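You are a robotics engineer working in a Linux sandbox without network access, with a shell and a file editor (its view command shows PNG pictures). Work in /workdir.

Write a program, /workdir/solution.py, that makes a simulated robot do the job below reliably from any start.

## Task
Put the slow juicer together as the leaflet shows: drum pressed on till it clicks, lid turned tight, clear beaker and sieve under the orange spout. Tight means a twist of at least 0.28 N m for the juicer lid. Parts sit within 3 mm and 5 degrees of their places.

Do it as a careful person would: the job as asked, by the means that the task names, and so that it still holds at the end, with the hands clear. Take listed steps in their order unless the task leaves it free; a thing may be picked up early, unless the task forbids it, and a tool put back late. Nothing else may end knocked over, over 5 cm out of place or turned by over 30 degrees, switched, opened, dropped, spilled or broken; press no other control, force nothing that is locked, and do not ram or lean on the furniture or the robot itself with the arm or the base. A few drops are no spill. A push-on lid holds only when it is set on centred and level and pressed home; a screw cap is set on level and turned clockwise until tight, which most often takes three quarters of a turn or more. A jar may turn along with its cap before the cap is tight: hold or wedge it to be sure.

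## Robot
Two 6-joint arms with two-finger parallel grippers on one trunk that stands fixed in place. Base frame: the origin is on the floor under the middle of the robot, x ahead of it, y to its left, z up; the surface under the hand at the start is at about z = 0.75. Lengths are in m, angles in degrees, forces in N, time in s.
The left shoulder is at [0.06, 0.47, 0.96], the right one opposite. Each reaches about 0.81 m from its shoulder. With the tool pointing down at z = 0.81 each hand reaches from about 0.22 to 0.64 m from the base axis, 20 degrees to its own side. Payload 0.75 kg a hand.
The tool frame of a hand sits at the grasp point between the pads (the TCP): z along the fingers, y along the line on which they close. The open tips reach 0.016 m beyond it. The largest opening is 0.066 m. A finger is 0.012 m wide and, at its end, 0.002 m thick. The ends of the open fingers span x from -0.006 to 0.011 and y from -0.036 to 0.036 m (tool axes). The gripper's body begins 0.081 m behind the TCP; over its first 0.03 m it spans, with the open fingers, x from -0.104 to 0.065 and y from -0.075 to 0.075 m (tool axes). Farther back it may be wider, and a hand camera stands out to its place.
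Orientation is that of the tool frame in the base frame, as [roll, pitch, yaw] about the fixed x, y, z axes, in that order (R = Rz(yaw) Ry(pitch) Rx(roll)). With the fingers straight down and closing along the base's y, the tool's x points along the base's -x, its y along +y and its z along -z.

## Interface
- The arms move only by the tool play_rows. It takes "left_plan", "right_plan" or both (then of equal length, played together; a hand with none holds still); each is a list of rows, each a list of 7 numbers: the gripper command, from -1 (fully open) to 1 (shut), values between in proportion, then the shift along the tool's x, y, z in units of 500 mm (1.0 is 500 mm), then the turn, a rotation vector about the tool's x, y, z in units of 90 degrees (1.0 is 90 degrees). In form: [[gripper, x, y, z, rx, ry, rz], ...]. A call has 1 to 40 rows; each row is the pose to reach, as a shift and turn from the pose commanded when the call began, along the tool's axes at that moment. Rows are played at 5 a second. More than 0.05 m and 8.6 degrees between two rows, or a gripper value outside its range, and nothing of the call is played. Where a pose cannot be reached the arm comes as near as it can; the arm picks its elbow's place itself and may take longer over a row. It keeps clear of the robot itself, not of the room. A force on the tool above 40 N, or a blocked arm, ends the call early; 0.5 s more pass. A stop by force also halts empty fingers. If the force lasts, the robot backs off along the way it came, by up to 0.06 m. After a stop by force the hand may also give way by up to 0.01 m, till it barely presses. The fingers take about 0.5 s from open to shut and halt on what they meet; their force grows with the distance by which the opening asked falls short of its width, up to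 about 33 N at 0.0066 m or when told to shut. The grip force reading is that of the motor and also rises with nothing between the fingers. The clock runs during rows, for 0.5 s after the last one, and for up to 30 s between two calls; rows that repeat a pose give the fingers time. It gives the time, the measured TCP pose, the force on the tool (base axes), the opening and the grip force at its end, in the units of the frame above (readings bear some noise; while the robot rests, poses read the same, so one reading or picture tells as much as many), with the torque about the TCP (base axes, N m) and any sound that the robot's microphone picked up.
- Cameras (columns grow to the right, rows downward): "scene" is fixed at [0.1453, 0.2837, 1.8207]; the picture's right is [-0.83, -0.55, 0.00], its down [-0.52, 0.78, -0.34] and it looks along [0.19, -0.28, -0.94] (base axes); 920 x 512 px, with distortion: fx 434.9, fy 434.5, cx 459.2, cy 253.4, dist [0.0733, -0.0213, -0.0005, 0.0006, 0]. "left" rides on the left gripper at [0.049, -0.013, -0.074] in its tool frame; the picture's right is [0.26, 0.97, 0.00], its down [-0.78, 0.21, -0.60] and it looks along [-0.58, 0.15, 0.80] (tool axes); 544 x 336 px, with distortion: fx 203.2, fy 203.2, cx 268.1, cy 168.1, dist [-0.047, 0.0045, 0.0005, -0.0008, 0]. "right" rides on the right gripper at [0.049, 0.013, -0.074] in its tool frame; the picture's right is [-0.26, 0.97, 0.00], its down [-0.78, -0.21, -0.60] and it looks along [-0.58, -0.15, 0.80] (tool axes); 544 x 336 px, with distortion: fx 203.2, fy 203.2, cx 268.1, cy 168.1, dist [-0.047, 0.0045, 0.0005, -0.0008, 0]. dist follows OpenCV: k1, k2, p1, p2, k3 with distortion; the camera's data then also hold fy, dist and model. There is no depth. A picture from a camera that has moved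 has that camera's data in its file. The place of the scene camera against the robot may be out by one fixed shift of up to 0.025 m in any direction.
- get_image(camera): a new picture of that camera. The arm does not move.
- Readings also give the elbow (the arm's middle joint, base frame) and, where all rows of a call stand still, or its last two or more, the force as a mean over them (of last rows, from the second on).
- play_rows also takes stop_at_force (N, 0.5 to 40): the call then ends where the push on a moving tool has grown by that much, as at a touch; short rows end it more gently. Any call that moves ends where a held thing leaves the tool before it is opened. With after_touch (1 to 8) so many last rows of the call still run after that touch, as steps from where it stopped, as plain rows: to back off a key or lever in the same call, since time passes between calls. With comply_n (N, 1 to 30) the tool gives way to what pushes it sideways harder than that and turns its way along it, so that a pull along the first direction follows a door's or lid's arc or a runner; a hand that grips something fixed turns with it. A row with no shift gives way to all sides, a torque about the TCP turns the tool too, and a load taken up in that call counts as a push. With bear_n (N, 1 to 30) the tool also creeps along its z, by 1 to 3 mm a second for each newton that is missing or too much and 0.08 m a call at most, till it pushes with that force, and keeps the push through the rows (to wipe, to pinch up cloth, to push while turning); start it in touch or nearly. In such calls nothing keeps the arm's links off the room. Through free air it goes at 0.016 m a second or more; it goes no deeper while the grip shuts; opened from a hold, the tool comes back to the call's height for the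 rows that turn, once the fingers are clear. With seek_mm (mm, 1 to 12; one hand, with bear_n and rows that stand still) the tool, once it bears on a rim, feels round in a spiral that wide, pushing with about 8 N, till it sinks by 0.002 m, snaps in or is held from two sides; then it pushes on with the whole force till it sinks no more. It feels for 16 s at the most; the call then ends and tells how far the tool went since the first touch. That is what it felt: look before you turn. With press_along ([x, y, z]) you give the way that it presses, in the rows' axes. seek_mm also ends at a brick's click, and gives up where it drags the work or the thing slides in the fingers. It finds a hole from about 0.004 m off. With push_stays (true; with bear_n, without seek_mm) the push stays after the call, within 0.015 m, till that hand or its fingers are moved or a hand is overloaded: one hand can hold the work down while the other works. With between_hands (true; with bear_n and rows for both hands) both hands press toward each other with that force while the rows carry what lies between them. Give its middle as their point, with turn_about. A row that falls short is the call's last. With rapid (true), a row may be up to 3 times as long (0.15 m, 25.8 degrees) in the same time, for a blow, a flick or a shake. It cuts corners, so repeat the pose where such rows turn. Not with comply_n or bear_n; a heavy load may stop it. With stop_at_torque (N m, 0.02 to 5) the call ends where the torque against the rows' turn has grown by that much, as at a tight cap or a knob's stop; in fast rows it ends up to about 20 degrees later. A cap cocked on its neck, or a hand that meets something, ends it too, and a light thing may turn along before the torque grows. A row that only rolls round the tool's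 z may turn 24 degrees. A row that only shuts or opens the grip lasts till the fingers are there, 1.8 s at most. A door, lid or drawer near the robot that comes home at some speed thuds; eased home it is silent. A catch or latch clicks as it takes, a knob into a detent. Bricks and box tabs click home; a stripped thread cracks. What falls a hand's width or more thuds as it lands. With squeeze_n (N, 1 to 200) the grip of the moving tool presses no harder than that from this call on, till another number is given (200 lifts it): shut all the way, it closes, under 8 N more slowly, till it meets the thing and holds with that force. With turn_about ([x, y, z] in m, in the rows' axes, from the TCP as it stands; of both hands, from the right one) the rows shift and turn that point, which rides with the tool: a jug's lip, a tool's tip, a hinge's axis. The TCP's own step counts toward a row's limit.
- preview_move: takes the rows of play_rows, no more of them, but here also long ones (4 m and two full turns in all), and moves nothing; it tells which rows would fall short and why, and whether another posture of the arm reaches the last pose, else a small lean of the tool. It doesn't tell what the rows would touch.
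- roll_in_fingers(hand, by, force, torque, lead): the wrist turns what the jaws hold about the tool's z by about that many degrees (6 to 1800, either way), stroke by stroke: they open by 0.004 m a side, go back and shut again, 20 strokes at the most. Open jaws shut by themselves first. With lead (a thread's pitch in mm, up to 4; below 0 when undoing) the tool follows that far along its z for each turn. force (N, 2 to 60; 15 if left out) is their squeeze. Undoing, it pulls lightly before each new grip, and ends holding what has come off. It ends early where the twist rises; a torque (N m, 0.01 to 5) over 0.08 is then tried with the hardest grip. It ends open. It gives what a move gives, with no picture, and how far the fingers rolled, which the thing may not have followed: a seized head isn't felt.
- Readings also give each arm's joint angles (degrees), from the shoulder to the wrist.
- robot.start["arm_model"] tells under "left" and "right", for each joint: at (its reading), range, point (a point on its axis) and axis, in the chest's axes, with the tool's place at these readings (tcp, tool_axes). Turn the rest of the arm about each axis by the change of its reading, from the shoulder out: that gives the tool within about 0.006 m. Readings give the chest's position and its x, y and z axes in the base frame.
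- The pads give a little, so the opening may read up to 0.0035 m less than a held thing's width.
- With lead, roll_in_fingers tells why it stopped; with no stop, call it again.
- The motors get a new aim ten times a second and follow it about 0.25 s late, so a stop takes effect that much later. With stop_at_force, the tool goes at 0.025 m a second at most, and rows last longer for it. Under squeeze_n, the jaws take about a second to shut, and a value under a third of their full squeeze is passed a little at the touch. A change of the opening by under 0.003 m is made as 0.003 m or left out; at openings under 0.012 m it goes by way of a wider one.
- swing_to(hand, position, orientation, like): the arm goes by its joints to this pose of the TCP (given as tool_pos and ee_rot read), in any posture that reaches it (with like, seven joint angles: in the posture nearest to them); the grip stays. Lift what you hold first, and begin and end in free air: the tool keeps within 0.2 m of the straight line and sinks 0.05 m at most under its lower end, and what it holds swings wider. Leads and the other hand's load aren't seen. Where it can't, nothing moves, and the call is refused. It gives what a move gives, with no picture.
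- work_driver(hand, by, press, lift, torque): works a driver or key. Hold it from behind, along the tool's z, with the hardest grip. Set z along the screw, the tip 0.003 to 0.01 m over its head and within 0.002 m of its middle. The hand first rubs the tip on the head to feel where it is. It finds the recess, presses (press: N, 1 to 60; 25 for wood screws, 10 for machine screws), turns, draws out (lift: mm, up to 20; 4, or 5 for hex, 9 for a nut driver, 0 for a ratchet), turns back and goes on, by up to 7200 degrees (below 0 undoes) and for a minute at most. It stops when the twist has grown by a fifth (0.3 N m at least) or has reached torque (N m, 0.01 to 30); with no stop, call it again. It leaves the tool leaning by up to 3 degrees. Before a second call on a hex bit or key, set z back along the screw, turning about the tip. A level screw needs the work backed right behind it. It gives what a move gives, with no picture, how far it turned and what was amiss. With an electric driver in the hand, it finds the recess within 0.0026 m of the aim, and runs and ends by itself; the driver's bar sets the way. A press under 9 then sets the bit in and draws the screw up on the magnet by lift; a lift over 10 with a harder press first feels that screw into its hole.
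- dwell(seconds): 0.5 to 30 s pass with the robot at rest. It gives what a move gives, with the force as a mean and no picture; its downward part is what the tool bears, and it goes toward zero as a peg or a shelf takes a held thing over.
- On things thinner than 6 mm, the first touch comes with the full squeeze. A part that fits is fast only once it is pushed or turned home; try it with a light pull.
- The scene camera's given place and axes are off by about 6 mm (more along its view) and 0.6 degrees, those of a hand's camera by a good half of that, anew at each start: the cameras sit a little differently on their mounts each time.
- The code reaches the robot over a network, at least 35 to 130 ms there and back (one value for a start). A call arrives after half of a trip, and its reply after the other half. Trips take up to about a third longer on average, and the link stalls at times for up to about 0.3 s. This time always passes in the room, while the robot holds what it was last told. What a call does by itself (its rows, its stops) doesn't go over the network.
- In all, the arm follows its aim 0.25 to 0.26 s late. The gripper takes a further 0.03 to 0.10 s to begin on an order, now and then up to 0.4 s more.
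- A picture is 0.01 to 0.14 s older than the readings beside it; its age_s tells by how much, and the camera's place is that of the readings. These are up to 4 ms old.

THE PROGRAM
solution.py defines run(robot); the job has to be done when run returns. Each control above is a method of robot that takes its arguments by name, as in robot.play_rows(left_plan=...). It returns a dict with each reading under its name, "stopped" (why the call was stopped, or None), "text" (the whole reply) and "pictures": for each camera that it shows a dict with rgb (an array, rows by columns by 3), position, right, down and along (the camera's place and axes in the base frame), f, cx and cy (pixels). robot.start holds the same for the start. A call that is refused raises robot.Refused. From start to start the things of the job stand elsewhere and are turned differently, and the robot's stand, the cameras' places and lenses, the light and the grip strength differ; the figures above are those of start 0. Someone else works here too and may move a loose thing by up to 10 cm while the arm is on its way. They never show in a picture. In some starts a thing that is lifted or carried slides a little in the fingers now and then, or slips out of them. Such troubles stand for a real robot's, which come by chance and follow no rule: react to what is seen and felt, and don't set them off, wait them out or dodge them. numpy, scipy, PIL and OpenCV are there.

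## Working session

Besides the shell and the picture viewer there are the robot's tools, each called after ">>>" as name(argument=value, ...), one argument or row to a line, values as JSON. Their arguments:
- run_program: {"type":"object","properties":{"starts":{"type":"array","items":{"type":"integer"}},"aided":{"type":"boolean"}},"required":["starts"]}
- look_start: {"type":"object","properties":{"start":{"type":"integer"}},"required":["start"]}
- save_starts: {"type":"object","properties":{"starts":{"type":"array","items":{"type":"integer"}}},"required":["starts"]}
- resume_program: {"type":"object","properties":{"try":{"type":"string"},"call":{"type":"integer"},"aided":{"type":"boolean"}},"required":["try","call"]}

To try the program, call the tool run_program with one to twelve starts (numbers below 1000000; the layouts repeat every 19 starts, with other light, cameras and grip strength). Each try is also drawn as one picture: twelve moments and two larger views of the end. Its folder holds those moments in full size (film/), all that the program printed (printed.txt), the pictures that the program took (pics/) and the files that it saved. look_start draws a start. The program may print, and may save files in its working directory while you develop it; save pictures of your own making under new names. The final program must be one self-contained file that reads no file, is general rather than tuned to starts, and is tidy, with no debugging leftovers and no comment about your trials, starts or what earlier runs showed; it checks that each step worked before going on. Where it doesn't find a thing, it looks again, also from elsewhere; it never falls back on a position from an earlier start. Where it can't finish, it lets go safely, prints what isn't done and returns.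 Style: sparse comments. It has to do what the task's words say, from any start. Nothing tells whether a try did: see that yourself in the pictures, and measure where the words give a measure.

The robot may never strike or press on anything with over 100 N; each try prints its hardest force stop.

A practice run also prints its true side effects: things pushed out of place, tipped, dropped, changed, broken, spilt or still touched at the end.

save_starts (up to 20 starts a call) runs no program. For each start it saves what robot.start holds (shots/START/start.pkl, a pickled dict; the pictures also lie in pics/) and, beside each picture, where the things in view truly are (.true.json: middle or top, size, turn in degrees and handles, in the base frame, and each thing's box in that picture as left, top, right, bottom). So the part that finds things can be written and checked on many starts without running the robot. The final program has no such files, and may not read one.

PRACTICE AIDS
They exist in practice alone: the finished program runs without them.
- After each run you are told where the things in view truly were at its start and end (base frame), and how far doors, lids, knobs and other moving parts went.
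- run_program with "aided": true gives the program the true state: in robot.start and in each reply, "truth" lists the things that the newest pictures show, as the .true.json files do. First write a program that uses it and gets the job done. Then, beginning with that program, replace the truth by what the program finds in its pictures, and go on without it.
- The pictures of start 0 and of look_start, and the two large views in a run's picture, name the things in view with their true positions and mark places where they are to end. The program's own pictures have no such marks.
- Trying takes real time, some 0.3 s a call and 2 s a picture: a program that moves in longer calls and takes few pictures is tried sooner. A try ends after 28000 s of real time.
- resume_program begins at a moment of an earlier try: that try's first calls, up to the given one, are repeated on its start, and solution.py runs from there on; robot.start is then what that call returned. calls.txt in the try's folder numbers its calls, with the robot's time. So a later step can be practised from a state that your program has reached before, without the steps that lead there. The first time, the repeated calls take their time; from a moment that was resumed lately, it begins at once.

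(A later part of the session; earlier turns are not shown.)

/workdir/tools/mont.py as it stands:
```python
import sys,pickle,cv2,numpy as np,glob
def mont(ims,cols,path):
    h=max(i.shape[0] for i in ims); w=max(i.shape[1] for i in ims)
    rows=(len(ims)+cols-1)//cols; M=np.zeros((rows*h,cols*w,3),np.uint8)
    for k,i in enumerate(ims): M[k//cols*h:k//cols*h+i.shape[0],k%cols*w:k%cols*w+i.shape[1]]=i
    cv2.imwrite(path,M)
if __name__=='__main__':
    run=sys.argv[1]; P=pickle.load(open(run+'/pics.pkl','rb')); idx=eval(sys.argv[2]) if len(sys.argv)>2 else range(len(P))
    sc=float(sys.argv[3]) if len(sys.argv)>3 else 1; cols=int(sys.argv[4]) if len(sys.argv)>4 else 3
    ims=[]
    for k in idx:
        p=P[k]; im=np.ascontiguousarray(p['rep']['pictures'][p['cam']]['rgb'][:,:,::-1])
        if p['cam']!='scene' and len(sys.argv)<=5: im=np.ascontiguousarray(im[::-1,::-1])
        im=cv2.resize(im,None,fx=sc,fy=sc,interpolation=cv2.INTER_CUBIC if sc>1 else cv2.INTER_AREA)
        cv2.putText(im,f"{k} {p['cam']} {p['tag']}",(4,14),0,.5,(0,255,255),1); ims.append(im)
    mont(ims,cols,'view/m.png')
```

>>> run_program(
  starts=[80,81,82,83,84,85,86,87,88,89,90,91],
)

```text
start 80: the program ran to its end; ended at 941 s after 529 calls; force stops 0; side effects: none; picture: runs/045_start80/film.png
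truly, at the start (base frame, m): slow juicer base middle [0.5, 0.005, 0.813], turned -90.0 degrees; green wiper cage middle [0.443, 0.236, 0.781], turned -89.0 degrees; clear juice beaker middle [0.329, 0.44, 0.786], turned -89.0 degrees; froth sieve middle [0.33, 0.346, 0.769], turned -89.0 degrees; orange seal middle [0.331, 0.264, 0.759], turned -89.0 degrees; cone strainer middle [0.451, -0.316, 0.786], turned -90.0 degrees; black pulp beaker middle [0.451, -0.41, 0.786], turned -90.0 degrees; brown auger middle [0.333, -0.2, 0.788], turned -90.0 degrees; cream feed cone middle [0.339, -0.292, 0.771], turned -90.0 degrees; black pusher middle [0.339, -0.386, 0.79], turned -90.0 degrees; juicing drum middle [0.441, 0.393, 0.779], turned -89.0 degrees; juicer lid middle [0.445, -0.206, 0.796], turned -90.0 degrees; right juicer tray middle [0.395, -0.3, 0.756], turned -90.0 degrees; bar spoon middle [0.525, -0.36, 0.754], turned 88.0 degrees; left juicer tray middle [0.388, 0.337, 0.756], turned -89.0 degrees; blue ice cream ball middle [0.613, -0.27, 0.779], turned -10.0 degrees
truly, at the end (base frame, m): slow juicer base middle [0.363, 0.018, 0.813], turned -88.0 degrees; green wiper cage middle [0.364, 0.018, 0.883], turned -116.0 degrees; clear juice beaker middle [0.36, 0.112, 0.794], turned -109.0 degrees; froth sieve middle [0.36, 0.111, 0.819], turned -80.0 degrees; orange seal middle [0.363, 0.018, 0.86], turned -108.0 degrees; cone strainer middle [0.364, 0.017, 0.888], turned -49.0 degrees; black pulp beaker middle [0.365, -0.075, 0.794], turned -60.0 degrees; brown auger middle [0.363, 0.018, 0.9], turned -70.0 degrees; cream feed cone middle [0.364, 0.018, 0.979], turned -91.0 degrees; black pusher middle [0.364, 0.019, 0.975], turned -80.0 degrees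; juicing drum middle [0.363, 0.019, 0.875], turned -88.0 degrees; juicer lid middle [0.363, 0.018, 0.932], turned -130.0 degrees; left juicer tray middle [0.388, 0.337, 0.756], turned -89.0 degrees; paper straw middle [0.545, 0.63, 0.858], turned 145.0 degrees; paper straw middle [0.573, 0.581, 0.858], turned -84.0 degrees; paper straw middle [0.552, 0.636, 0.858], turned 134.0 degrees
Seal: it does not sit in its place.
The lid is tight: 0.82 N m after 96 degrees.
Feed cone: the right arm was held up.
The juicer is put together.

start 81: the program ran to its end; ended at 862 s after 495 calls; force stops 0; side effects: none; picture: runs/045_start81/film.png
truly, at the start (base frame, m): slow juicer base middle [0.55, 0.005, 0.813], turned -90.0 degrees; green wiper cage middle [0.499, 0.208, 0.781], turned -90.0 degrees; clear juice beaker middle [0.387, 0.414, 0.786], turned -90.0 degrees; froth sieve middle [0.387, 0.32, 0.769], turned -90.0 degrees; orange seal middle [0.387, 0.238, 0.759], turned -90.0 degrees; cone strainer middle [0.496, -0.321, 0.786], turned -90.0 degrees; black pulp beaker middle [0.496, -0.415, 0.786], turned -90.0 degrees; brown auger middle [0.378, -0.205, 0.788], turned -90.0 degrees; cream feed cone middle [0.384, -0.297, 0.771], turned -90.0 degrees; black pusher middle [0.384, -0.391, 0.79], turned -90.0 degrees; juicing drum middle [0.499, 0.365, 0.779], turned -90.0 degrees; juicer lid middle [0.49, -0.211, 0.796], turned -90.0 degrees; left juicer tray middle [0.445, 0.31, 0.756], turned -90.0 degrees; right juicer tray middle [0.44, -0.305, 0.756], turned -90.0 degrees; juicer leaflet middle [0.755, 0.005, 0.883], turned -90.0 degrees
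truly, at the end (base frame, m): slow juicer base middle [0.41, -0.007, 0.813], turned -92.0 degrees; green wiper cage middle [0.409, -0.006, 0.883], turned -110.0 degrees; clear juice beaker middle [0.412, 0.088, 0.794], turned -120.0 degrees; froth sieve middle [0.412, 0.088, 0.819], turned -100.0 degrees; orange seal middle [0.41, -0.006, 0.86], turned -112.0 degrees; cone strainer middle [0.411, -0.006, 0.888], turned -56.0 degrees; black pulp beaker middle [0.407, -0.1, 0.794], turned -41.0 degrees; brown auger middle [0.409, -0.007, 0.9], turned -81.0 degrees; cream feed cone middle [0.409, -0.007, 0.979], turned -40.0 degrees; black pusher middle [0.409, -0.006, 0.975], turned -80.0 degrees; juicing drum middle [0.41, -0.006, 0.875], turned -92.0 degrees; juicer lid middle [0.41, -0.007, 0.932], turned 166.0 degrees; left juicer tray middle [0.445, 0.31, 0.756], turned -90.0 degrees; right juicer tray middle [0.44, -0.305, 0.756], turned -90.0 degrees; paper straw middle [0.595, 0.63, 0.858], turned 145.0 degrees
truly, parts that move: window handle turns from 0 (shut) to 90 (open) degrees: 0 at the start, 0 to 0 on the way, 0 at the end
Base: the base is not where it was; looking again.
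The lid is tight: 1.03 N m after 108 degrees.
The juicer is put together.

start 82: the program ran to its end; ended at 874 s after 497 calls; force stops 0; side effects: none; picture: runs/045_start82/film.png
truly, at the start (base frame, m): slow juicer base middle [0.6, -0.045, 0.813], turned -90.0 degrees; green wiper cage middle [0.531, 0.167, 0.781], turned -92.0 degrees; clear juice beaker middle [0.427, 0.378, 0.786], turned -92.0 degrees; froth sieve middle [0.424, 0.284, 0.769], turned -92.0 degrees; orange seal middle [0.42, 0.202, 0.759], turned -92.0 degrees; cone strainer middle [0.54, -0.367, 0.786], turned -87.0 degrees; black pulp beaker middle [0.545, -0.461, 0.786], turned -87.0 degrees; brown auger middle [0.417, -0.257, 0.788], turned -87.0 degrees; cream feed cone middle [0.427, -0.349, 0.771], turned -87.0 degrees; black pusher middle [0.432, -0.443, 0.79], turned -87.0 degrees; juicing drum middle [0.537, 0.324, 0.779], turned -92.0 degrees; juicer lid middle [0.529, -0.258, 0.796], turned -87.0 degrees; right juicer tray middle [0.484, -0.354, 0.756], turned -87.0 degrees; left juicer tray middle [0.481, 0.271, 0.756], turned -92.0 degrees; bar spoon middle [0.625, -0.41, 0.754], turned 88.0 degrees; blue ice cream ball middle [0.713, -0.32, 0.779], turned -10.0 degrees
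truly, at the end (base frame, m): slow juicer base middle [0.447, -0.044, 0.813], turned -95.0 degrees; green wiper cage middle [0.447, -0.044, 0.883], turned -104.0 degrees; clear juice beaker middle [0.456, 0.05, 0.794], turned -126.0 degrees; froth sieve middle [0.455, 0.05, 0.819], turned -142.0 degrees; orange seal middle [0.448, -0.044, 0.86], turned -133.0 degrees; cone strainer middle [0.447, -0.044, 0.888], turned -54.0 degrees; black pulp beaker middle [0.439, -0.138, 0.794], turned -38.0 degrees; brown auger middle [0.447, -0.044, 0.9], turned -67.0 degrees; cream feed cone middle [0.447, -0.044, 0.979], turned -23.0 degrees; black pusher middle [0.448, -0.043, 0.975], turned -18.0 degrees; juicing drum middle [0.447, -0.043, 0.875], turned -96.0 degrees; juicer lid middle [0.447, -0.044, 0.932], turned 179.0 degrees; right juicer tray middle [0.484, -0.354, 0.756], turned -87.0 degrees
truly, parts that move: window handle turns from 0 (shut) to 90 (open) degrees: 0 at the start, 0 to 0 on the way, 0 at the end
Drum: it slipped out of the fingers.
The lid is tight: 1.22 N m after 108 degrees.
The juicer is put together.

start 83: the program ran to its end; ended at 805 s after 439 calls; force stops 0; side effects: none; picture: runs/045_start83/film.png
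truly, at the start (base frame, m): slow juicer base middle [0.547, -0.097, 0.813], turned -90.0 degrees; green wiper cage middle [0.479, 0.129, 0.781], turned -94.0 degrees; clear juice beaker middle [0.381, 0.342, 0.786], turned -94.0 degrees; froth sieve middle [0.374, 0.248, 0.769], turned -94.0 degrees; orange seal middle [0.369, 0.167, 0.759], turned -94.0 degrees; cone strainer middle [0.492, -0.423, 0.786], turned -91.0 degrees; black pulp beaker middle [0.49, -0.517, 0.786], turned -91.0 degrees; brown auger middle [0.376, -0.305, 0.788], turned -91.0 degrees; cream feed cone middle [0.38, -0.397, 0.771], turned -91.0 degrees; black pusher middle [0.379, -0.491, 0.79], turned -91.0 degrees; juicing drum middle [0.489, 0.286, 0.779], turned -94.0 degrees; juicer lid middle [0.488, -0.313, 0.796], turned -91.0 degrees; right juicer tray middle [0.436, -0.406, 0.756], turned -91.0 degrees; left juicer tray middle [0.432, 0.235, 0.756], turned -94.0 degrees; bar spoon middle [0.575, -0.46, 0.754], turned 88.0 degrees; blue ice cream ball middle [0.663, -0.37, 0.779], turned -10.0 degrees
truly, at the end (base frame, m): slow juicer base middle [0.409, -0.096, 0.813], turned -99.0 degrees; green wiper cage middle [0.41, -0.096, 0.883], turned -144.0 degrees; clear juice beaker middle [0.422, -0.003, 0.794], turned -113.0 degrees; froth sieve middle [0.423, -0.004, 0.819], turned -143.0 degrees; orange seal middle [0.409, -0.096, 0.86], turned -84.0 degrees; cone strainer middle [0.408, -0.097, 0.888], turned -54.0 degrees; black pulp beaker middle [0.395, -0.189, 0.794], turned -41.0 degrees; brown auger middle [0.409, -0.096, 0.9], turned -81.0 degrees; cream feed cone middle [0.409, -0.096, 0.979], turned -27.0 degrees; black pusher middle [0.41, -0.095, 0.975],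 turned -12.0 degrees; juicing drum middle [0.409, -0.095, 0.875], turned -99.0 degrees; juicer lid middle [0.409, -0.096, 0.932], turned 165.0 degrees; right juicer tray middle [0.436, -0.406, 0.756], turned -91.0 degrees; paper straw middle [0.595, 0.53, 0.858], turned 145.0 degrees; paper straw middle [0.602, 0.536, 0.858], turned 134.0 degrees; paper straw middle [0.622, 0.481, 0.858], turned -84.0 degrees
The lid is tight: 0.75 N m after 108 degrees.
The juicer is put together.

start 84: the program ran to its end; ended at 1168 s after 516 calls; force stops 0; side effects: sj pusher is still touched; picture: runs/045_start84/film.png
truly, at the start (base frame, m): slow juicer base middle [0.45, 0.005, 0.813], turned -90.0 degrees; green wiper cage middle [0.393, 0.227, 0.781], turned -88.0 degrees; clear juice beaker middle [0.274, 0.429, 0.786], turned -88.0 degrees; froth sieve middle [0.277, 0.335, 0.769], turned -88.0 degrees; orange seal middle [0.28, 0.253, 0.759], turned -88.0 degrees; cone strainer middle [0.401, -0.316, 0.786], turned -90.0 degrees; black pulp beaker middle [0.401, -0.41, 0.786], turned -90.0 degrees; brown auger middle [0.283, -0.2, 0.788], turned -90.0 degrees; cream feed cone middle [0.289, -0.292, 0.771], turned -90.0 degrees; black pusher middle [0.289, -0.386, 0.79], turned -90.0 degrees; juicing drum middle [0.388, 0.383, 0.779], turned -88.0 degrees; juicer lid middle [0.395, -0.206, 0.796], turned -90.0 degrees; juicer leaflet middle [0.655, 0.005, 0.883], turned -90.0 degrees; left juicer tray middle [0.336, 0.327, 0.756], turned -88.0 degrees; right juicer tray middle [0.345, -0.3, 0.756], turned -90.0 degrees; bar spoon middle [0.475, -0.36, 0.754], turned 88.0 degrees
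truly, at the end (base frame, m): slow juicer base middle [0.365, 0.023, 0.813], turned -88.0 degrees; green wiper cage middle [0.371, 0.232, 0.781], turned -89.0 degrees; clear juice beaker middle [0.361, 0.117, 0.794], turned -90.0 degrees; froth sieve middle [0.36, 0.116, 0.819], turned -70.0 degrees; orange seal middle [0.28, 0.253, 0.759], turned -88.0 degrees; cone strainer middle [0.401, -0.316, 0.786], turned -90.0 degrees; black pulp beaker middle [0.369, -0.071, 0.794], turned -71.0 degrees; brown auger middle [0.283, -0.2, 0.788], turned -90.0 degrees; cream feed cone middle [0.289, -0.292, 0.771], turned -90.0 degrees; black pusher middle [0.188, -0.514, 0.761], turned 128.0 degrees; juicing drum middle [0.285, -0.381, 0.784], turned 166.0 degrees; juicer lid middle [0.395, -0.206, 0.796], turned -90.0 degrees; left juicer tray middle [0.336, 0.327, 0.756], turned -88.0 degrees; tall glass middle [0.54, 0.5, 0.825], turned -90.0 degrees; pint glass middle [0.52, 0.611, 0.825], turned -90.0 degrees; right juicer tray middle [0.345, -0.3, 0.756], turned -90.0 degrees
truly, parts that move: window handle turns from 0 (shut) to 90 (open) degrees: 0 at the start, 0 to 0 on the way, 0 at the end
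Base: the base is not where it was; looking again.
Drum: it slipped out of the fingers.
Drum: it does not sit in its place.
Drum: it catches on its way down.
Drum: it was not found.
Drum: it was not found.
Drum: it was not found.
Drum: it was not found.
Drum: it was not found.
Stopped: the drum could not be fitted. Not fitted: drum, seal, cage, strainer, auger, lid, feed cone, pusher.

start 85: the program ran to its end; ended at 859 s after 484 calls; force stops 0; side effects: none; picture: runs/045_start85/film.png
truly, at the start (base frame, m): slow juicer base middle [0.606, -0.046, 0.813], turned -88.0 degrees; green wiper cage middle [0.549, 0.158, 0.781], turned -90.0 degrees; clear juice beaker middle [0.437, 0.364, 0.786], turned -90.0 degrees; froth sieve middle [0.437, 0.27, 0.769], turned -90.0 degrees; orange seal middle [0.437, 0.188, 0.759], turned -90.0 degrees; cone strainer middle [0.533, -0.374, 0.786], turned -90.0 degrees; black pulp beaker middle [0.534, -0.468, 0.786], turned -90.0 degrees; brown auger middle [0.415, -0.259, 0.788], turned -90.0 degrees; cream feed cone middle [0.421, -0.351, 0.771], turned -90.0 degrees; black pusher middle [0.422, -0.445, 0.79], turned -90.0 degrees; juicing drum middle [0.549, 0.315, 0.779], turned -90.0 degrees; juicer lid middle [0.527, -0.264, 0.796], turned -90.0 degrees; left juicer tray middle [0.495, 0.26, 0.756], turned -90.0 degrees; right juicer tray middle [0.477, -0.359, 0.756], turned -90.0 degrees
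truly, at the end (base frame, m): slow juicer base middle [0.461, -0.059, 0.813], turned -96.0 degrees; green wiper cage middle [0.462, -0.059, 0.883], turned -88.0 degrees; clear juice beaker middle [0.471, 0.035, 0.794], turned -120.0 degrees; froth sieve middle [0.471, 0.035, 0.819], turned -132.0 degrees; orange seal middle [0.462, -0.059, 0.86], turned -128.0 degrees; cone strainer middle [0.462, -0.06, 0.888], turned -52.0 degrees; black pulp beaker middle [0.451, -0.153, 0.794], turned -40.0 degrees; brown auger middle [0.461, -0.059, 0.9], turned -63.0 degrees; cream feed cone middle [0.461, -0.059, 0.979], turned -43.0 degrees; black pusher middle [0.461, -0.059, 0.975], turned -17.0 degrees; juicing drum middle [0.462, -0.058, 0.875], turned -96.0 degrees; juicer lid middle [0.461, -0.059, 0.932], turned -130.0 degrees; right juicer tray middle [0.477, -0.359, 0.756], turned -90.0 degrees
truly, parts that move: window handle turns from 0 (shut) to 90 (open) degrees: 0 at the start, 0 to 0 on the way, 0 at the end
The lid is tight: 1.02 N m after 96 degrees.
The juicer is put together.

start 86: the program ran to its end; ended at 852 s after 467 calls; force stops 0; side effects: none; picture: runs/045_start86/film.png
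truly, at the start (base frame, m): slow juicer base middle [0.61, -0.048, 0.813], turned -88.0 degrees; green wiper cage middle [0.544, 0.17, 0.781], turned -87.0 degrees; clear juice beaker middle [0.422, 0.37, 0.786], turned -87.0 degrees; froth sieve middle [0.427, 0.276, 0.769], turned -87.0 degrees; orange seal middle [0.431, 0.194, 0.759], turned -87.0 degrees; cone strainer middle [0.544, -0.373, 0.786], turned -91.0 degrees; black pulp beaker middle [0.542, -0.467, 0.786], turned -91.0 degrees; brown auger middle [0.428, -0.255, 0.788], turned -91.0 degrees; cream feed cone middle [0.432, -0.347, 0.771], turned -91.0 degrees; black pusher middle [0.431, -0.441, 0.79], turned -91.0 degrees; juicing drum middle [0.537, 0.327, 0.779], turned -87.0 degrees; juicer lid middle [0.54, -0.263, 0.796], turned -91.0 degrees; left juicer tray middle [0.485, 0.269, 0.756], turned -87.0 degrees; right juicer tray middle [0.488, -0.356, 0.756], turned -91.0 degrees
truly, at the end (base frame, m): slow juicer base middle [0.449, -0.049, 0.813], turned -95.0 degrees; green wiper cage middle [0.448, -0.049, 0.883], turned -92.0 degrees; clear juice beaker middle [0.458, 0.045, 0.794], turned -106.0 degrees; froth sieve middle [0.459, 0.044, 0.819], turned -102.0 degrees; orange seal middle [0.449, -0.049, 0.86], turned -62.0 degrees; cone strainer middle [0.449, -0.049, 0.888], turned -61.0 degrees; black pulp beaker middle [0.441, -0.142, 0.794], turned -36.0 degrees; brown auger middle [0.449, -0.049, 0.9], turned -71.0 degrees; cream feed cone middle [0.449, -0.049, 0.979], turned -40.0 degrees; black pusher middle [0.449, -0.049, 0.975], turned -70.0 degrees; juicing drum middle [0.449, -0.048, 0.875], turned -97.0 degrees; juicer lid middle [0.449, -0.049, 0.932], turned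 -145.0 degrees; right juicer tray middle [0.488, -0.356, 0.756], turned -91.0 degrees
truly, parts that move: window handle turns from 0 (shut) to 90 (open) degrees: 0 at the start, 0 to 0 on the way, 0 at the end
Base: the base is not where it was; looking again.
Strainer: it slipped out of the fingers.
The lid is tight: 0.85 N m after 115 degrees.
The juicer is put together.

start 87: the program ran to its end; ended at 822 s after 458 calls; force stops 0; side effects: none; picture: runs/045_start87/film.png
truly, at the start (base frame, m): slow juicer base middle [0.602, 0.057, 0.813], turned -92.0 degrees; green wiper cage middle [0.531, 0.266, 0.781], turned -92.0 degrees; clear juice beaker middle [0.427, 0.476, 0.786], turned -92.0 degrees; froth sieve middle [0.423, 0.382, 0.769], turned -92.0 degrees; orange seal middle [0.42, 0.3, 0.759], turned -92.0 degrees; cone strainer middle [0.539, -0.267, 0.786], turned -87.0 degrees; black pulp beaker middle [0.544, -0.361, 0.786], turned -87.0 degrees; brown auger middle [0.416, -0.157, 0.788], turned -87.0 degrees; cream feed cone middle [0.426, -0.248, 0.771], turned -87.0 degrees; black pusher middle [0.431, -0.342, 0.79], turned -87.0 degrees; juicing drum middle [0.537, 0.423, 0.779], turned -92.0 degrees; juicer lid middle [0.528, -0.157, 0.796], turned -87.0 degrees; right juicer tray middle [0.482, -0.253, 0.756], turned -87.0 degrees; bar spoon middle [0.625, -0.31, 0.754], turned 88.0 degrees; left juicer tray middle [0.481, 0.37, 0.756], turned -92.0 degrees; blue ice cream ball middle [0.713, -0.22, 0.779], turned -10.0 degrees
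truly, at the end (base frame, m): slow juicer base middle [0.455, 0.06, 0.813], turned -89.0 degrees; green wiper cage middle [0.455, 0.059, 0.883], turned -124.0 degrees; clear juice beaker middle [0.453, 0.154, 0.794], turned -172.0 degrees; froth sieve middle [0.454, 0.154, 0.819], turned -152.0 degrees; orange seal middle [0.455, 0.059, 0.86], turned -114.0 degrees; cone strainer middle [0.455, 0.06, 0.888], turned -86.0 degrees; black pulp beaker middle [0.456, -0.034, 0.794], turned -47.0 degrees; brown auger middle [0.455, 0.06, 0.9], turned -107.0 degrees; cream feed cone middle [0.454, 0.06, 0.979], turned -53.0 degrees; black pusher middle [0.455, 0.06, 0.975], turned -37.0 degrees; juicing drum middle [0.455, 0.061, 0.875], turned -89.0 degrees; juicer lid middle [0.455, 0.06, 0.932], turned -141.0 degrees; left juicer tray middle [0.481, 0.37, 0.756], turned -92.0 degrees
truly, parts that move: window handle turns from 0 (shut) to 90 (open) degrees: 0 at the start, 0 to 0 on the way, 0 at the end
The lid is tight: 1.23 N m after 92 degrees.
The juicer is put together.

start 88: the program ran to its end; ended at 852 s after 500 calls; force stops 0; side effects: none; picture: runs/045_start88/film.png
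truly, at the start (base frame, m): slow juicer base middle [0.5, 0.055, 0.813], turned -90.0 degrees; green wiper cage middle [0.441, 0.268, 0.781], turned -92.0 degrees; clear juice beaker middle [0.334, 0.477, 0.786], turned -92.0 degrees; froth sieve middle [0.332, 0.383, 0.769], turned -92.0 degrees; orange seal middle [0.33, 0.301, 0.759], turned -92.0 degrees; cone strainer middle [0.436, -0.271, 0.786], turned -92.0 degrees; black pulp beaker middle [0.433, -0.365, 0.786], turned -92.0 degrees; brown auger middle [0.322, -0.152, 0.788], turned -92.0 degrees; cream feed cone middle [0.325, -0.244, 0.771], turned -92.0 degrees; black pusher middle [0.322, -0.338, 0.79], turned -92.0 degrees; juicing drum middle [0.445, 0.425, 0.779], turned -92.0 degrees; juicer lid middle [0.434, -0.161, 0.796], turned -92.0 degrees; right juicer tray middle [0.381, -0.254, 0.756], turned -92.0 degrees; bar spoon middle [0.525, -0.31, 0.754], turned 88.0 degrees; blue ice cream ball middle [0.613, -0.22, 0.779], turned -10.0 degrees; green ice cream ball middle [0.631, -0.188, 0.779], turned -50.0 degrees
truly, at the end (base frame, m): slow juicer base middle [0.361, 0.06, 0.813], turned -87.0 degrees; green wiper cage middle [0.361, 0.06, 0.883], turned -113.0 degrees; clear juice beaker middle [0.357, 0.154, 0.794], turned -111.0 degrees; froth sieve middle [0.357, 0.153, 0.819], turned -161.0 degrees; orange seal middle [0.361, 0.059, 0.86], turned -115.0 degrees; cone strainer middle [0.361, 0.059, 0.888], turned -42.0 degrees; black pulp beaker middle [0.366, -0.034, 0.794], turned -62.0 degrees; brown auger middle [0.361, 0.06, 0.9], turned -54.0 degrees; cream feed cone middle [0.361, 0.06, 0.979], turned -53.0 degrees; black pusher middle [0.362, 0.06, 0.975], turned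 -32.0 degrees; juicing drum middle [0.361, 0.061, 0.875], turned -87.0 degrees; juicer lid middle [0.361, 0.06, 0.932], turned 179.0 degrees; left juicer tray middle [0.39, 0.371, 0.756], turned -92.0 degrees; paper straw middle [0.572, 0.631, 0.858], turned -84.0 degrees; paper straw middle [0.545, 0.68, 0.858], turned 145.0 degrees; paper straw middle [0.552, 0.686, 0.858], turned 134.0 degrees
Auger: it slipped out of the fingers.
The lid is tight: 1.11 N m after 96 degrees.
The juicer is put together.

start 89: the program ran to its end; ended at 246 s after 95 calls; force stops 0; side effects: none; picture: runs/045_start89/film.png
truly, at the start (base frame, m): slow juicer base middle [0.55, 0.055, 0.813], turned -90.0 degrees; green wiper cage middle [0.499, 0.258, 0.781], turned -90.0 degrees; clear juice beaker middle [0.387, 0.464, 0.786], turned -90.0 degrees; froth sieve middle [0.387, 0.37, 0.769], turned -90.0 degrees; orange seal middle [0.387, 0.288, 0.759], turned -90.0 degrees; cone strainer middle [0.494, -0.273, 0.786], turned -87.0 degrees; black pulp beaker middle [0.498, -0.367, 0.786], turned -87.0 degrees; brown auger middle [0.371, -0.163, 0.788], turned -87.0 degrees; cream feed cone middle [0.381, -0.254, 0.771], turned -87.0 degrees; black pusher middle [0.385, -0.348, 0.79], turned -87.0 degrees; juicing drum middle [0.499, 0.415, 0.779], turned -90.0 degrees; juicer lid middle [0.483, -0.164, 0.796], turned -87.0 degrees; right juicer tray middle [0.437, -0.26, 0.756], turned -87.0 degrees; bar spoon middle [0.575, -0.31, 0.754], turned 88.0 degrees; left juicer tray middle [0.445, 0.36, 0.756], turned -90.0 degrees; blue ice cream ball middle [0.663, -0.22, 0.779], turned -10.0 degrees
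truly, at the end (base frame, m): slow juicer base middle [0.448, 0.071, 0.813], turned -87.0 degrees; green wiper cage middle [0.499, 0.258, 0.781], turned -90.0 degrees; clear juice beaker middle [0.387, 0.464, 0.786], turned -90.0 degrees; froth sieve middle [0.387, 0.37, 0.769], turned -90.0 degrees; orange seal middle [0.387, 0.288, 0.759], turned -90.0 degrees; cone strainer middle [0.494, -0.273, 0.786], turned -87.0 degrees; black pulp beaker middle [0.498, -0.367, 0.786], turned -87.0 degrees; brown auger middle [0.371, -0.163, 0.788], turned -87.0 degrees; cream feed cone middle [0.381, -0.254, 0.771], turned -87.0 degrees; black pusher middle [0.385, -0.348, 0.79], turned -87.0 degrees; juicing drum middle [0.499, 0.415, 0.779], turned -90.0 degrees; juicer lid middle [0.483, -0.164, 0.796], turned -87.0 degrees; left juicer tray middle [0.445, 0.36, 0.756], turned -90.0 degrees
Base: the base is not where it was; looking again.
Base: the base is not where it was; looking again.
Base: the base is not where it was; looking again.
Base: the base is not where it was; looking again.
Base: the base is not where it was; looking again.
Base: the base is not where it was; looking again.
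Stopped: the base could not be brought within reach. Not fitted: clear beaker, black beaker, sieve, drum, seal, cage, strainer, auger, lid, feed cone, pusher.

start 90: the program ran to its end; ended at 978 s after 537 calls; force stops 0; side effects: none; picture: runs/045_start90/film.png
truly, at the start (base frame, m): slow juicer base middle [0.5, 0.055, 0.813], turned -90.0 degrees; green wiper cage middle [0.44, 0.293, 0.781], turned -88.0 degrees; clear juice beaker middle [0.322, 0.495, 0.786], turned -88.0 degrees; froth sieve middle [0.325, 0.401, 0.769], turned -88.0 degrees; orange seal middle [0.328, 0.319, 0.759], turned -88.0 degrees; cone strainer middle [0.439, -0.272, 0.786], turned -87.0 degrees; black pulp beaker middle [0.443, -0.366, 0.786], turned -87.0 degrees; brown auger middle [0.315, -0.162, 0.788], turned -87.0 degrees; cream feed cone middle [0.325, -0.254, 0.771], turned -87.0 degrees; black pusher middle [0.33, -0.348, 0.79], turned -87.0 degrees; juicing drum middle [0.436, 0.45, 0.779], turned -88.0 degrees; juicer lid middle [0.427, -0.163, 0.796], turned -87.0 degrees; right juicer tray middle [0.382, -0.259, 0.756], turned -87.0 degrees; juicer leaflet middle [0.705, 0.055, 0.883], turned -90.0 degrees; left juicer tray middle [0.383, 0.393, 0.756], turned -88.0 degrees; bar spoon middle [0.525, -0.31, 0.754], turned 88.0 degrees
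truly, at the end (base frame, m): slow juicer base middle [0.347, 0.069, 0.813], turned -85.0 degrees; green wiper cage middle [0.347, 0.069, 0.883], turned -126.0 degrees; clear juice beaker middle [0.338, 0.162, 0.794], turned -178.0 degrees; froth sieve middle [0.338, 0.163, 0.819], turned -92.0 degrees; cone strainer middle [0.347, 0.068, 0.888], turned -38.0 degrees; black pulp beaker middle [0.356, -0.024, 0.794], turned -37.0 degrees; brown auger middle [0.347, 0.069, 0.9], turned -57.0 degrees; cream feed cone middle [0.347, 0.069, 0.979], turned -42.0 degrees; black pusher middle [0.347, 0.069, 0.975], turned -28.0 degrees; juicing drum middle [0.347, 0.07, 0.875], turned -85.0 degrees; juicer lid middle [0.347, 0.069, 0.932], turned -87.0 degrees; left juicer tray middle [0.383, 0.393, 0.756], turned -88.0 degrees; paper straw middle [0.572, 0.631, 0.858], turned -84.0 degrees; paper straw middle [0.545, 0.68, 0.858], turned 145.0 degrees; right juicer tray middle [0.382, -0.259, 0.756], turned -87.0 degrees; paper straw middle [0.552, 0.686, 0.858], turned 134.0 degrees
Cage: it slipped out of the fingers.
Lid: the base is not where it was.
The lid is tight: 1.33 N m after 96 degrees.
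The juicer is put together.

start 91: the program ran to its end; ended at 901 s after 518 calls; force stops 0; side effects: none; picture: runs/045_start91/film.png
truly, at the start (base frame, m): slow juicer base middle [0.55, 0.005, 0.813], turned -90.0 degrees; green wiper cage middle [0.499, 0.208, 0.781], turned -90.0 degrees; clear juice beaker middle [0.387, 0.414, 0.786], turned -90.0 degrees; froth sieve middle [0.387, 0.32, 0.769], turned -90.0 degrees; orange seal middle [0.387, 0.238, 0.759], turned -90.0 degrees; cone strainer middle [0.493, -0.333, 0.786], turned -92.0 degrees; black pulp beaker middle [0.489, -0.427, 0.786], turned -92.0 degrees; brown auger middle [0.38, -0.212, 0.788], turned -92.0 degrees; cream feed cone middle [0.382, -0.305, 0.771], turned -92.0 degrees; black pusher middle [0.378, -0.399, 0.79], turned -92.0 degrees; juicing drum middle [0.499, 0.365, 0.779], turned -90.0 degrees; juicer lid middle [0.491, -0.223, 0.796], turned -92.0 degrees; left juicer tray middle [0.445, 0.31, 0.756], turned -90.0 degrees; right juicer tray middle [0.437, -0.315, 0.756], turned -92.0 degrees; bar spoon middle [0.575, -0.36, 0.754], turned 88.0 degrees; blue ice cream ball middle [0.663, -0.27, 0.779], turned -10.0 degrees
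truly, at the end (base frame, m): slow juicer base middle [0.412, -0.015, 0.813], turned -97.0 degrees; green wiper cage middle [0.413, -0.015, 0.883], turned -96.0 degrees; clear juice beaker middle [0.423, 0.078, 0.794], turned -119.0 degrees; froth sieve middle [0.423, 0.078, 0.819], turned -100.0 degrees; orange seal middle [0.413, -0.015, 0.86], turned -98.0 degrees; cone strainer middle [0.413, -0.016, 0.888], turned -60.0 degrees; black pulp beaker middle [0.402, -0.108, 0.794], turned -53.0 degrees; brown auger middle [0.412, -0.015, 0.9], turned -83.0 degrees; cream feed cone middle [0.413, -0.015, 0.979], turned -58.0 degrees; black pusher middle [0.413, -0.016, 0.975], turned -83.0 degrees; juicing drum middle [0.413, -0.014, 0.875], turned -97.0 degrees; juicer lid middle [0.412, -0.015, 0.932], turned -142.0 degrees; right juicer tray middle [0.437, -0.315, 0.756], turned -92.0 degrees; left juicer tray middle [0.445, 0.31, 0.756], turned -90.0 degrees; paper straw middle [0.595, 0.63, 0.858], turned 145.0 degrees; paper straw middle [0.602, 0.636, 0.858], turned 134.0 degrees
truly, parts that move: window handle turns from 0 (shut) to 90 (open) degrees: 0 at the start, 0 to 0 on the way, 0 at the end
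Cage: it is not where it was.
The lid is tight: 1.34 N m after 96 degrees.
The juicer is put together.
```

View /workdir/runs/045_start84/film.png

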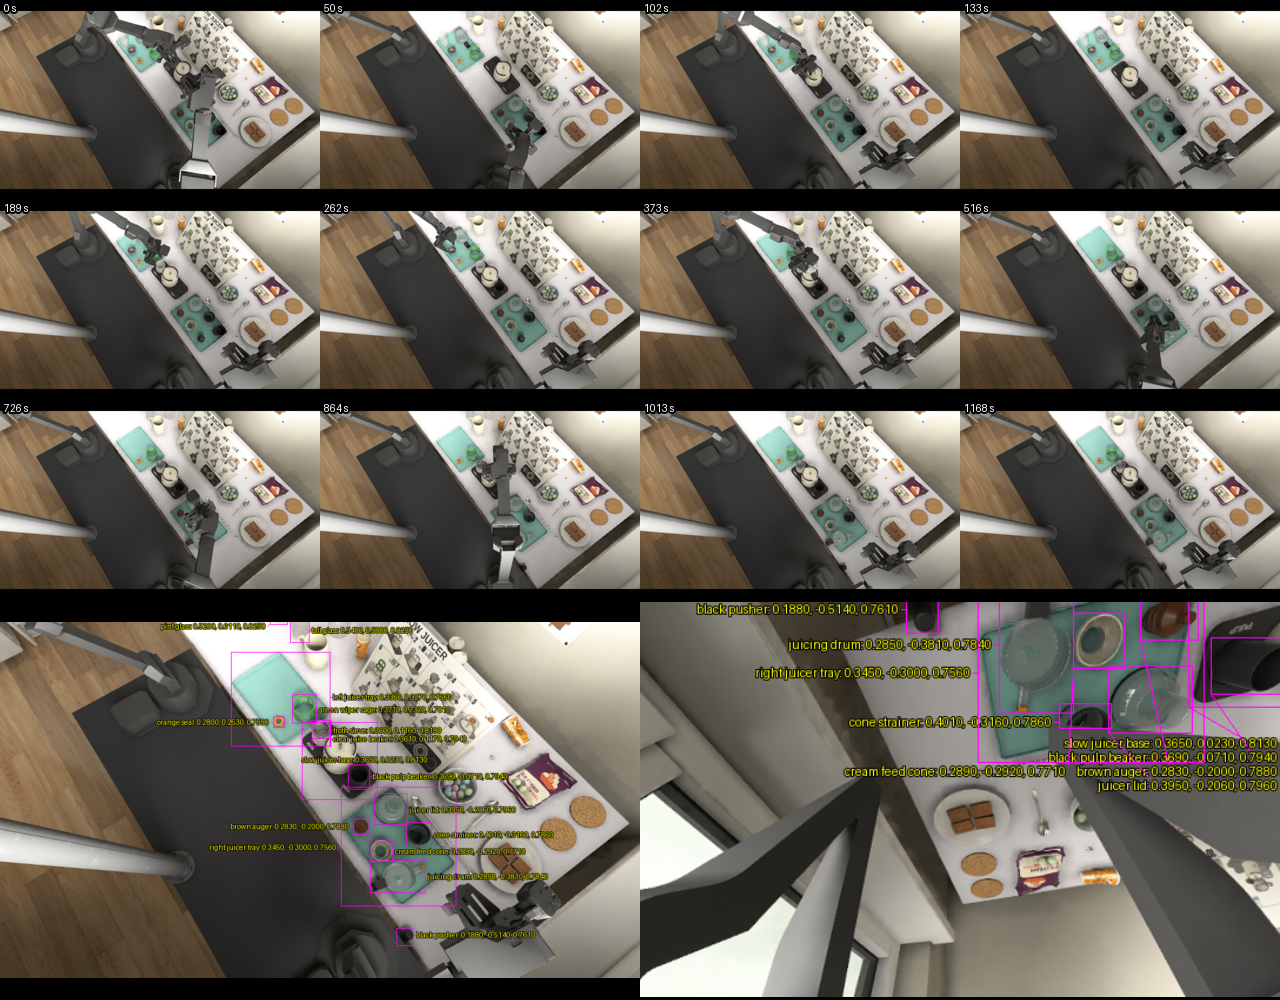

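```bash
cd /workdir; ls runs/045_start89 runs/045_start89/pics | head -80; cat runs/045_start89/calls.txt | cut -c1-200; cat tools/pm.py
```

```text
runs/045_start89:
calls.txt
film
film.png
pics
printed.txt
solution.py

runs/045_start89/pics:
000_left.json
000_left.png
000_right.json
000_right.png
000_scene.json
000_scene.png
005_left.json
005_left.png
009_right.json
009_right.png
012_right.json
012_right.png
016_left.json
016_left.png
019_left.json
019_left.png
021_left.json
021_left.png
025_right.json
025_right.png
028_right.json
028_right.png
030_right.json
030_right.png
034_left.json
034_left.png
038_right.json
038_right.png
042_left.json
042_left.png
046_right.json
046_right.png
050_left.json
050_left.png
054_right.json
054_right.png
058_left.json
058_left.png
062_right.json
062_right.png
066_left.json
066_left.png
070_right.json
070_right.png
074_left.json
074_left.png
078_right.json
078_right.png
082_left.json
082_left.png
084_left.json
084_left.png
087_left.json
087_left.png
095_left.json
095_left.png
097_left.json
097_left.png
099_left.json
099_left.png
101_left.json
101_left.png
103_left.json
103_left.png
105_left.json
105_left.png
107_left.json
107_left.png
110_left.json
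110_left.png
112_left.json
1 2.0 s swing_to
2 4.0 s swing_to
3 6.6 s play_rows
4 6.8 s get_image
5 11.7 s play_rows
6 14.3 s play_rows
7 14.4 s get_image
8 19.0 s play_rows
9 19.1 s get_image
10 26.7 s play_rows
11 29.8 s play_rows
12 30.0 s get_image
13 33.0 s play_rows
14 33.2 s get_image
15 37.3 s play_rows
16 37.4 s get_image
17 45.7 s play_rows
18 49.1 s play_rows
19 49.3 s get_image
20 52.2 s play_rows
21 52.3 s get_image
22 56.3 s play_rows
23 56.4 s get_image
24 65.2 s play_rows
25 69.9 s play_rows
26 70.0 s get_image
27 75.0 s play_rows
28 78.7 s play_rows
29 78.8 s get_image
30 86.8 s play_rows
31 91.4 s play_rows
32 91.6 s get_image
33 96.4 s play_rows
34 100.1 s play_rows
35 100.2 s get_image
36 108.0 s play_rows
37 112.7 s play_rows
38 112.9 s get_image
39 117.9 s play_rows
40 121.6 s play_rows
41 121.7 s get_image
42 129.1 s play_rows
43 133.8 s play_rows
44 133.9 s get_image
45 139.0 s play_rows
46 142.7 s play_rows
47 142.9 s get_image
48 150.6 s play_rows
49 155.4 s play_rows
50 155.5 s get_image
51 160.4 s play_rows
52 164.1 s play_rows
53 164.2 s get_image
54 172.1 s play_rows
55 176.8 s play_rows
56 176.9 s get_image
57 182.0 s play_rows
58 185.7 s play_rows
59 185.8 s get_image
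60 193.6 s play_rows
61 198.3 s play_rows
62 198.4 s get_image
63 201.3 s play_rows
64 201.4 s get_image
65 204.2 s play_rows
66 204.4 s get_image
67 207.3 s play_rows
68 208.8 s play_rows
69 210.2 s play_rows
70 211.7 s play_rows
71 213.6 s play_rows
72 215.2 s play_rows
73 215.3 s get_image
74 217.1 s play_rows
75 217.2 s get_image
76 218.9 s play_rows
77 219.0 s get_image
78 220.8 s play_rows
79 220.9 s get_image
80 222.6 s play_rows
81 222.8 s get_image
82 224.5 s play_rows
83 224.6 s get_image
84 226.3 s play_rows
85 226.5 s get_image
86 228.2 s play_rows
87 228.3 s get_image
88 230.1 s play_rows
89 230.2 s get_image
90 231.9 s play_rows
91 233.6 s play_rows
92 235.9 s play_rows
93 237.7 s play_rows
94 241.0 s play_rows
95 246.0 s play_rows
"""pm.py RUN "calls" scale cols [crop x0,y0,x1,y1]: montage of a run's pictures"""
import cv2,glob,sys,numpy as np
sys.path.insert(0,'/workdir/tools')
from mont import mont
def rundir(r): return glob.glob(f'/workdir/runs/{r}*')[0]
def picfiles(run):
    calls=[int(l.split()[0]) for l in open(run+'/calls.txt') if 'get_image' in l]
    fs=sorted([f for f in glob.glob(run+'/pics/*.png') if not f.split('/')[-1].startswith('000')],key=lambda f:int(f.split('/')[-1].split('_')[0]))
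    return dict(zip(calls[::-1],fs[::-1]))
if __name__=='__main__':
  run=rundir(sys.argv[1]); ims=[]; F=picfiles(run)
  sc=float(sys.argv[3]) if len(sys.argv)>3 else 1; cols=int(sys.argv[4]) if len(sys.argv)>4 else 3
  for k in eval(sys.argv[2]):
    if k in F:
        f=F[k]; im=cv2.imread(f)
        if 'scene' not in f: im=im[::-1,::-1].copy()
        if len(sys.argv)>5: x0,y0,x1,y1=eval(sys.argv[5]); im=im[y0:y1,x0:x1]
        im=(255*(im/255.)**.8).astype(np.uint8)
        im=cv2.resize(im,None,fx=sc,fy=sc,interpolation=cv2.INTER_CUBIC if sc>1 else cv2.INTER_AREA); cv2.putText(im,f'{k} '+f.split('_')[-1][:-4],(4,14),0,.5,(0,255,255),1); ims.append(im)
  mont(ims,cols,'/workdir/view/m.png')
```

```bash
cd /workdir; python3 tools/pm.py 045_start89 "[4,7,9,26,29,32,35,59,62,64,66,73]" 0.8 3; cp view/m.png view/m89.png; grep -n get_image runs/045_start84/calls.txt | awk -F'[: ]' '{printf "%s(%s) ", $2,$3}'
```

```text
4(6.5) 7(13.4) 9(17.8) 12(28.6) 14(31.6) 16(35.8) 19(47.8) 21(50.5) 23(54.7) 26(68.3) 28(71.5) 31(79.9) 34(92.5) 36(96.3) 38(98.9) 43(106.8) 45(108.5) 47(110.3) 49(112.0) 51(113.8) 53(115.5) 58(123.6) 60(127.5) 63(138.6) 65(142.4) 68(152.8) 70(155.1) 75(163.8) 77(170.2) 82(177.7) 87(184.1) 91(190.0) 94(198.9) 96(201.1) 103(212.3) 105(218.6) 110(226.2) 119(242.9) 123(248.8) 126(259.3) 128(261.9) 137(275.8) 139(280.8) 141(283.2) 145(288.4) 150(294.6) 155(301.4) 157(305.5) 159(307.8) 168(321.7) 174(335.0) 176(338.0) 178(341.9) 180(350.4) 182(352.0) 184(354.2) 193(368.5) 195(372.8) 197(375.2) 204(384.6) 209(391.4) 213(397.6) 215(401.0) 218(407.6) 220(410.9) 223(422.8) 225(424.9) 233(437.5) 235(439.9) 237(442.4) 243(450.5) 249(461.9) 251(464.1) 260(479.8) 262(482.0) 267(492.0) 269(494.2) 275(506.0) 277(508.6) 283(529.8) 285(532.8) 287(537.1) 290(549.1) 292(551.8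) 294(555.7) 296(564.1) 298(567.0) 300(571.3) 303(581.3) 305(584.4) 307(588.4) 309(596.0) 311(598.7) 313(602.7) 315(610.4) 317(614.0) 319(617.7) 322(631.4) 324(634.1) 326(637.9) 330(653.0) 332(656.0) 334(660.3) 337(672.5) 339(675.2) 341(679.1) 343(687.5) 345(690.5) 347(694.9) 350(705.2) 352(707.9) 354(712.0) 356(719.6) 358(722.3) 360(726.2) 362(733.7) 364(737.3) 366(741.0) 369(755.3) 371(758.1) 373(761.8) 377(778.0) 379(780.9) 381(785.5) 384(798.0) 386(800.7) 388(804.7) 390(814.0) 392(817.0) 394(821.4) 397(832.1) 399(834.9) 401(839.1) 403(848.2) 405(851.0) 407(854.9) 409(863.7) 411(867.3) 413(871.1) 416(886.0) 418(888.7) 420(892.5) 424(908.5) 426(911.5) 428(915.9) 431(928.8) 433(931.5) 435(935.5) 437(944.8) 439(947.8) 441(952.1) 444(963.4) 446(966.3) 448(970.5) 450(979.0) 452(981.8) 454(985.8) 456(994.6) 458(998.2) 460(1002.0) 463(1017.5) 465(1020.3) 467(1024.0) 471(1040.2) 473(1043.3) 475(1047.6) 478(1060.3) 480(1063.0) 482(1067.0) 484(1076.7) 486(1079.7) 488(1084.0) 491(1094.9) 493(1097.7) 495(1102.0) 497(1110.8) 499(1113.7) 501(1117.7) 503(1126.5) 505(1130.1) 507(1133.9) 510(1148.4) 512(1151.2) 514(1155.1) 
```

View /workdir/view/m89.png

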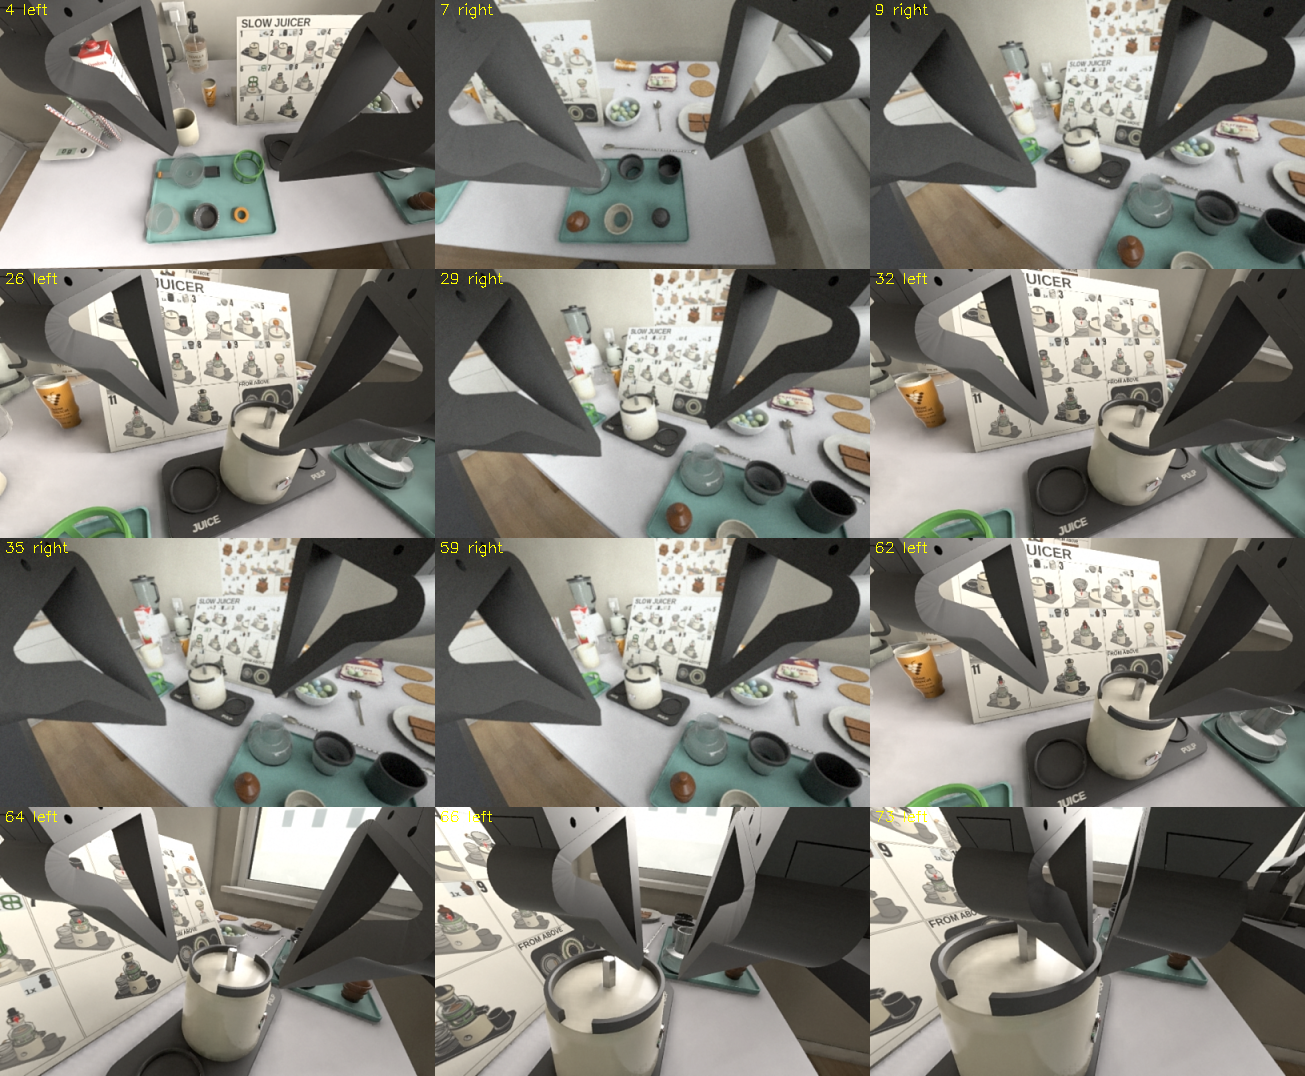

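```bash
cd /workdir; python3 tools/pm.py 045_start84 "[19,21,23,174,176,178,180,182,184,193,195,197,204,209,213,215,218,220]" 0.8 3
```

```text
(no output)
```

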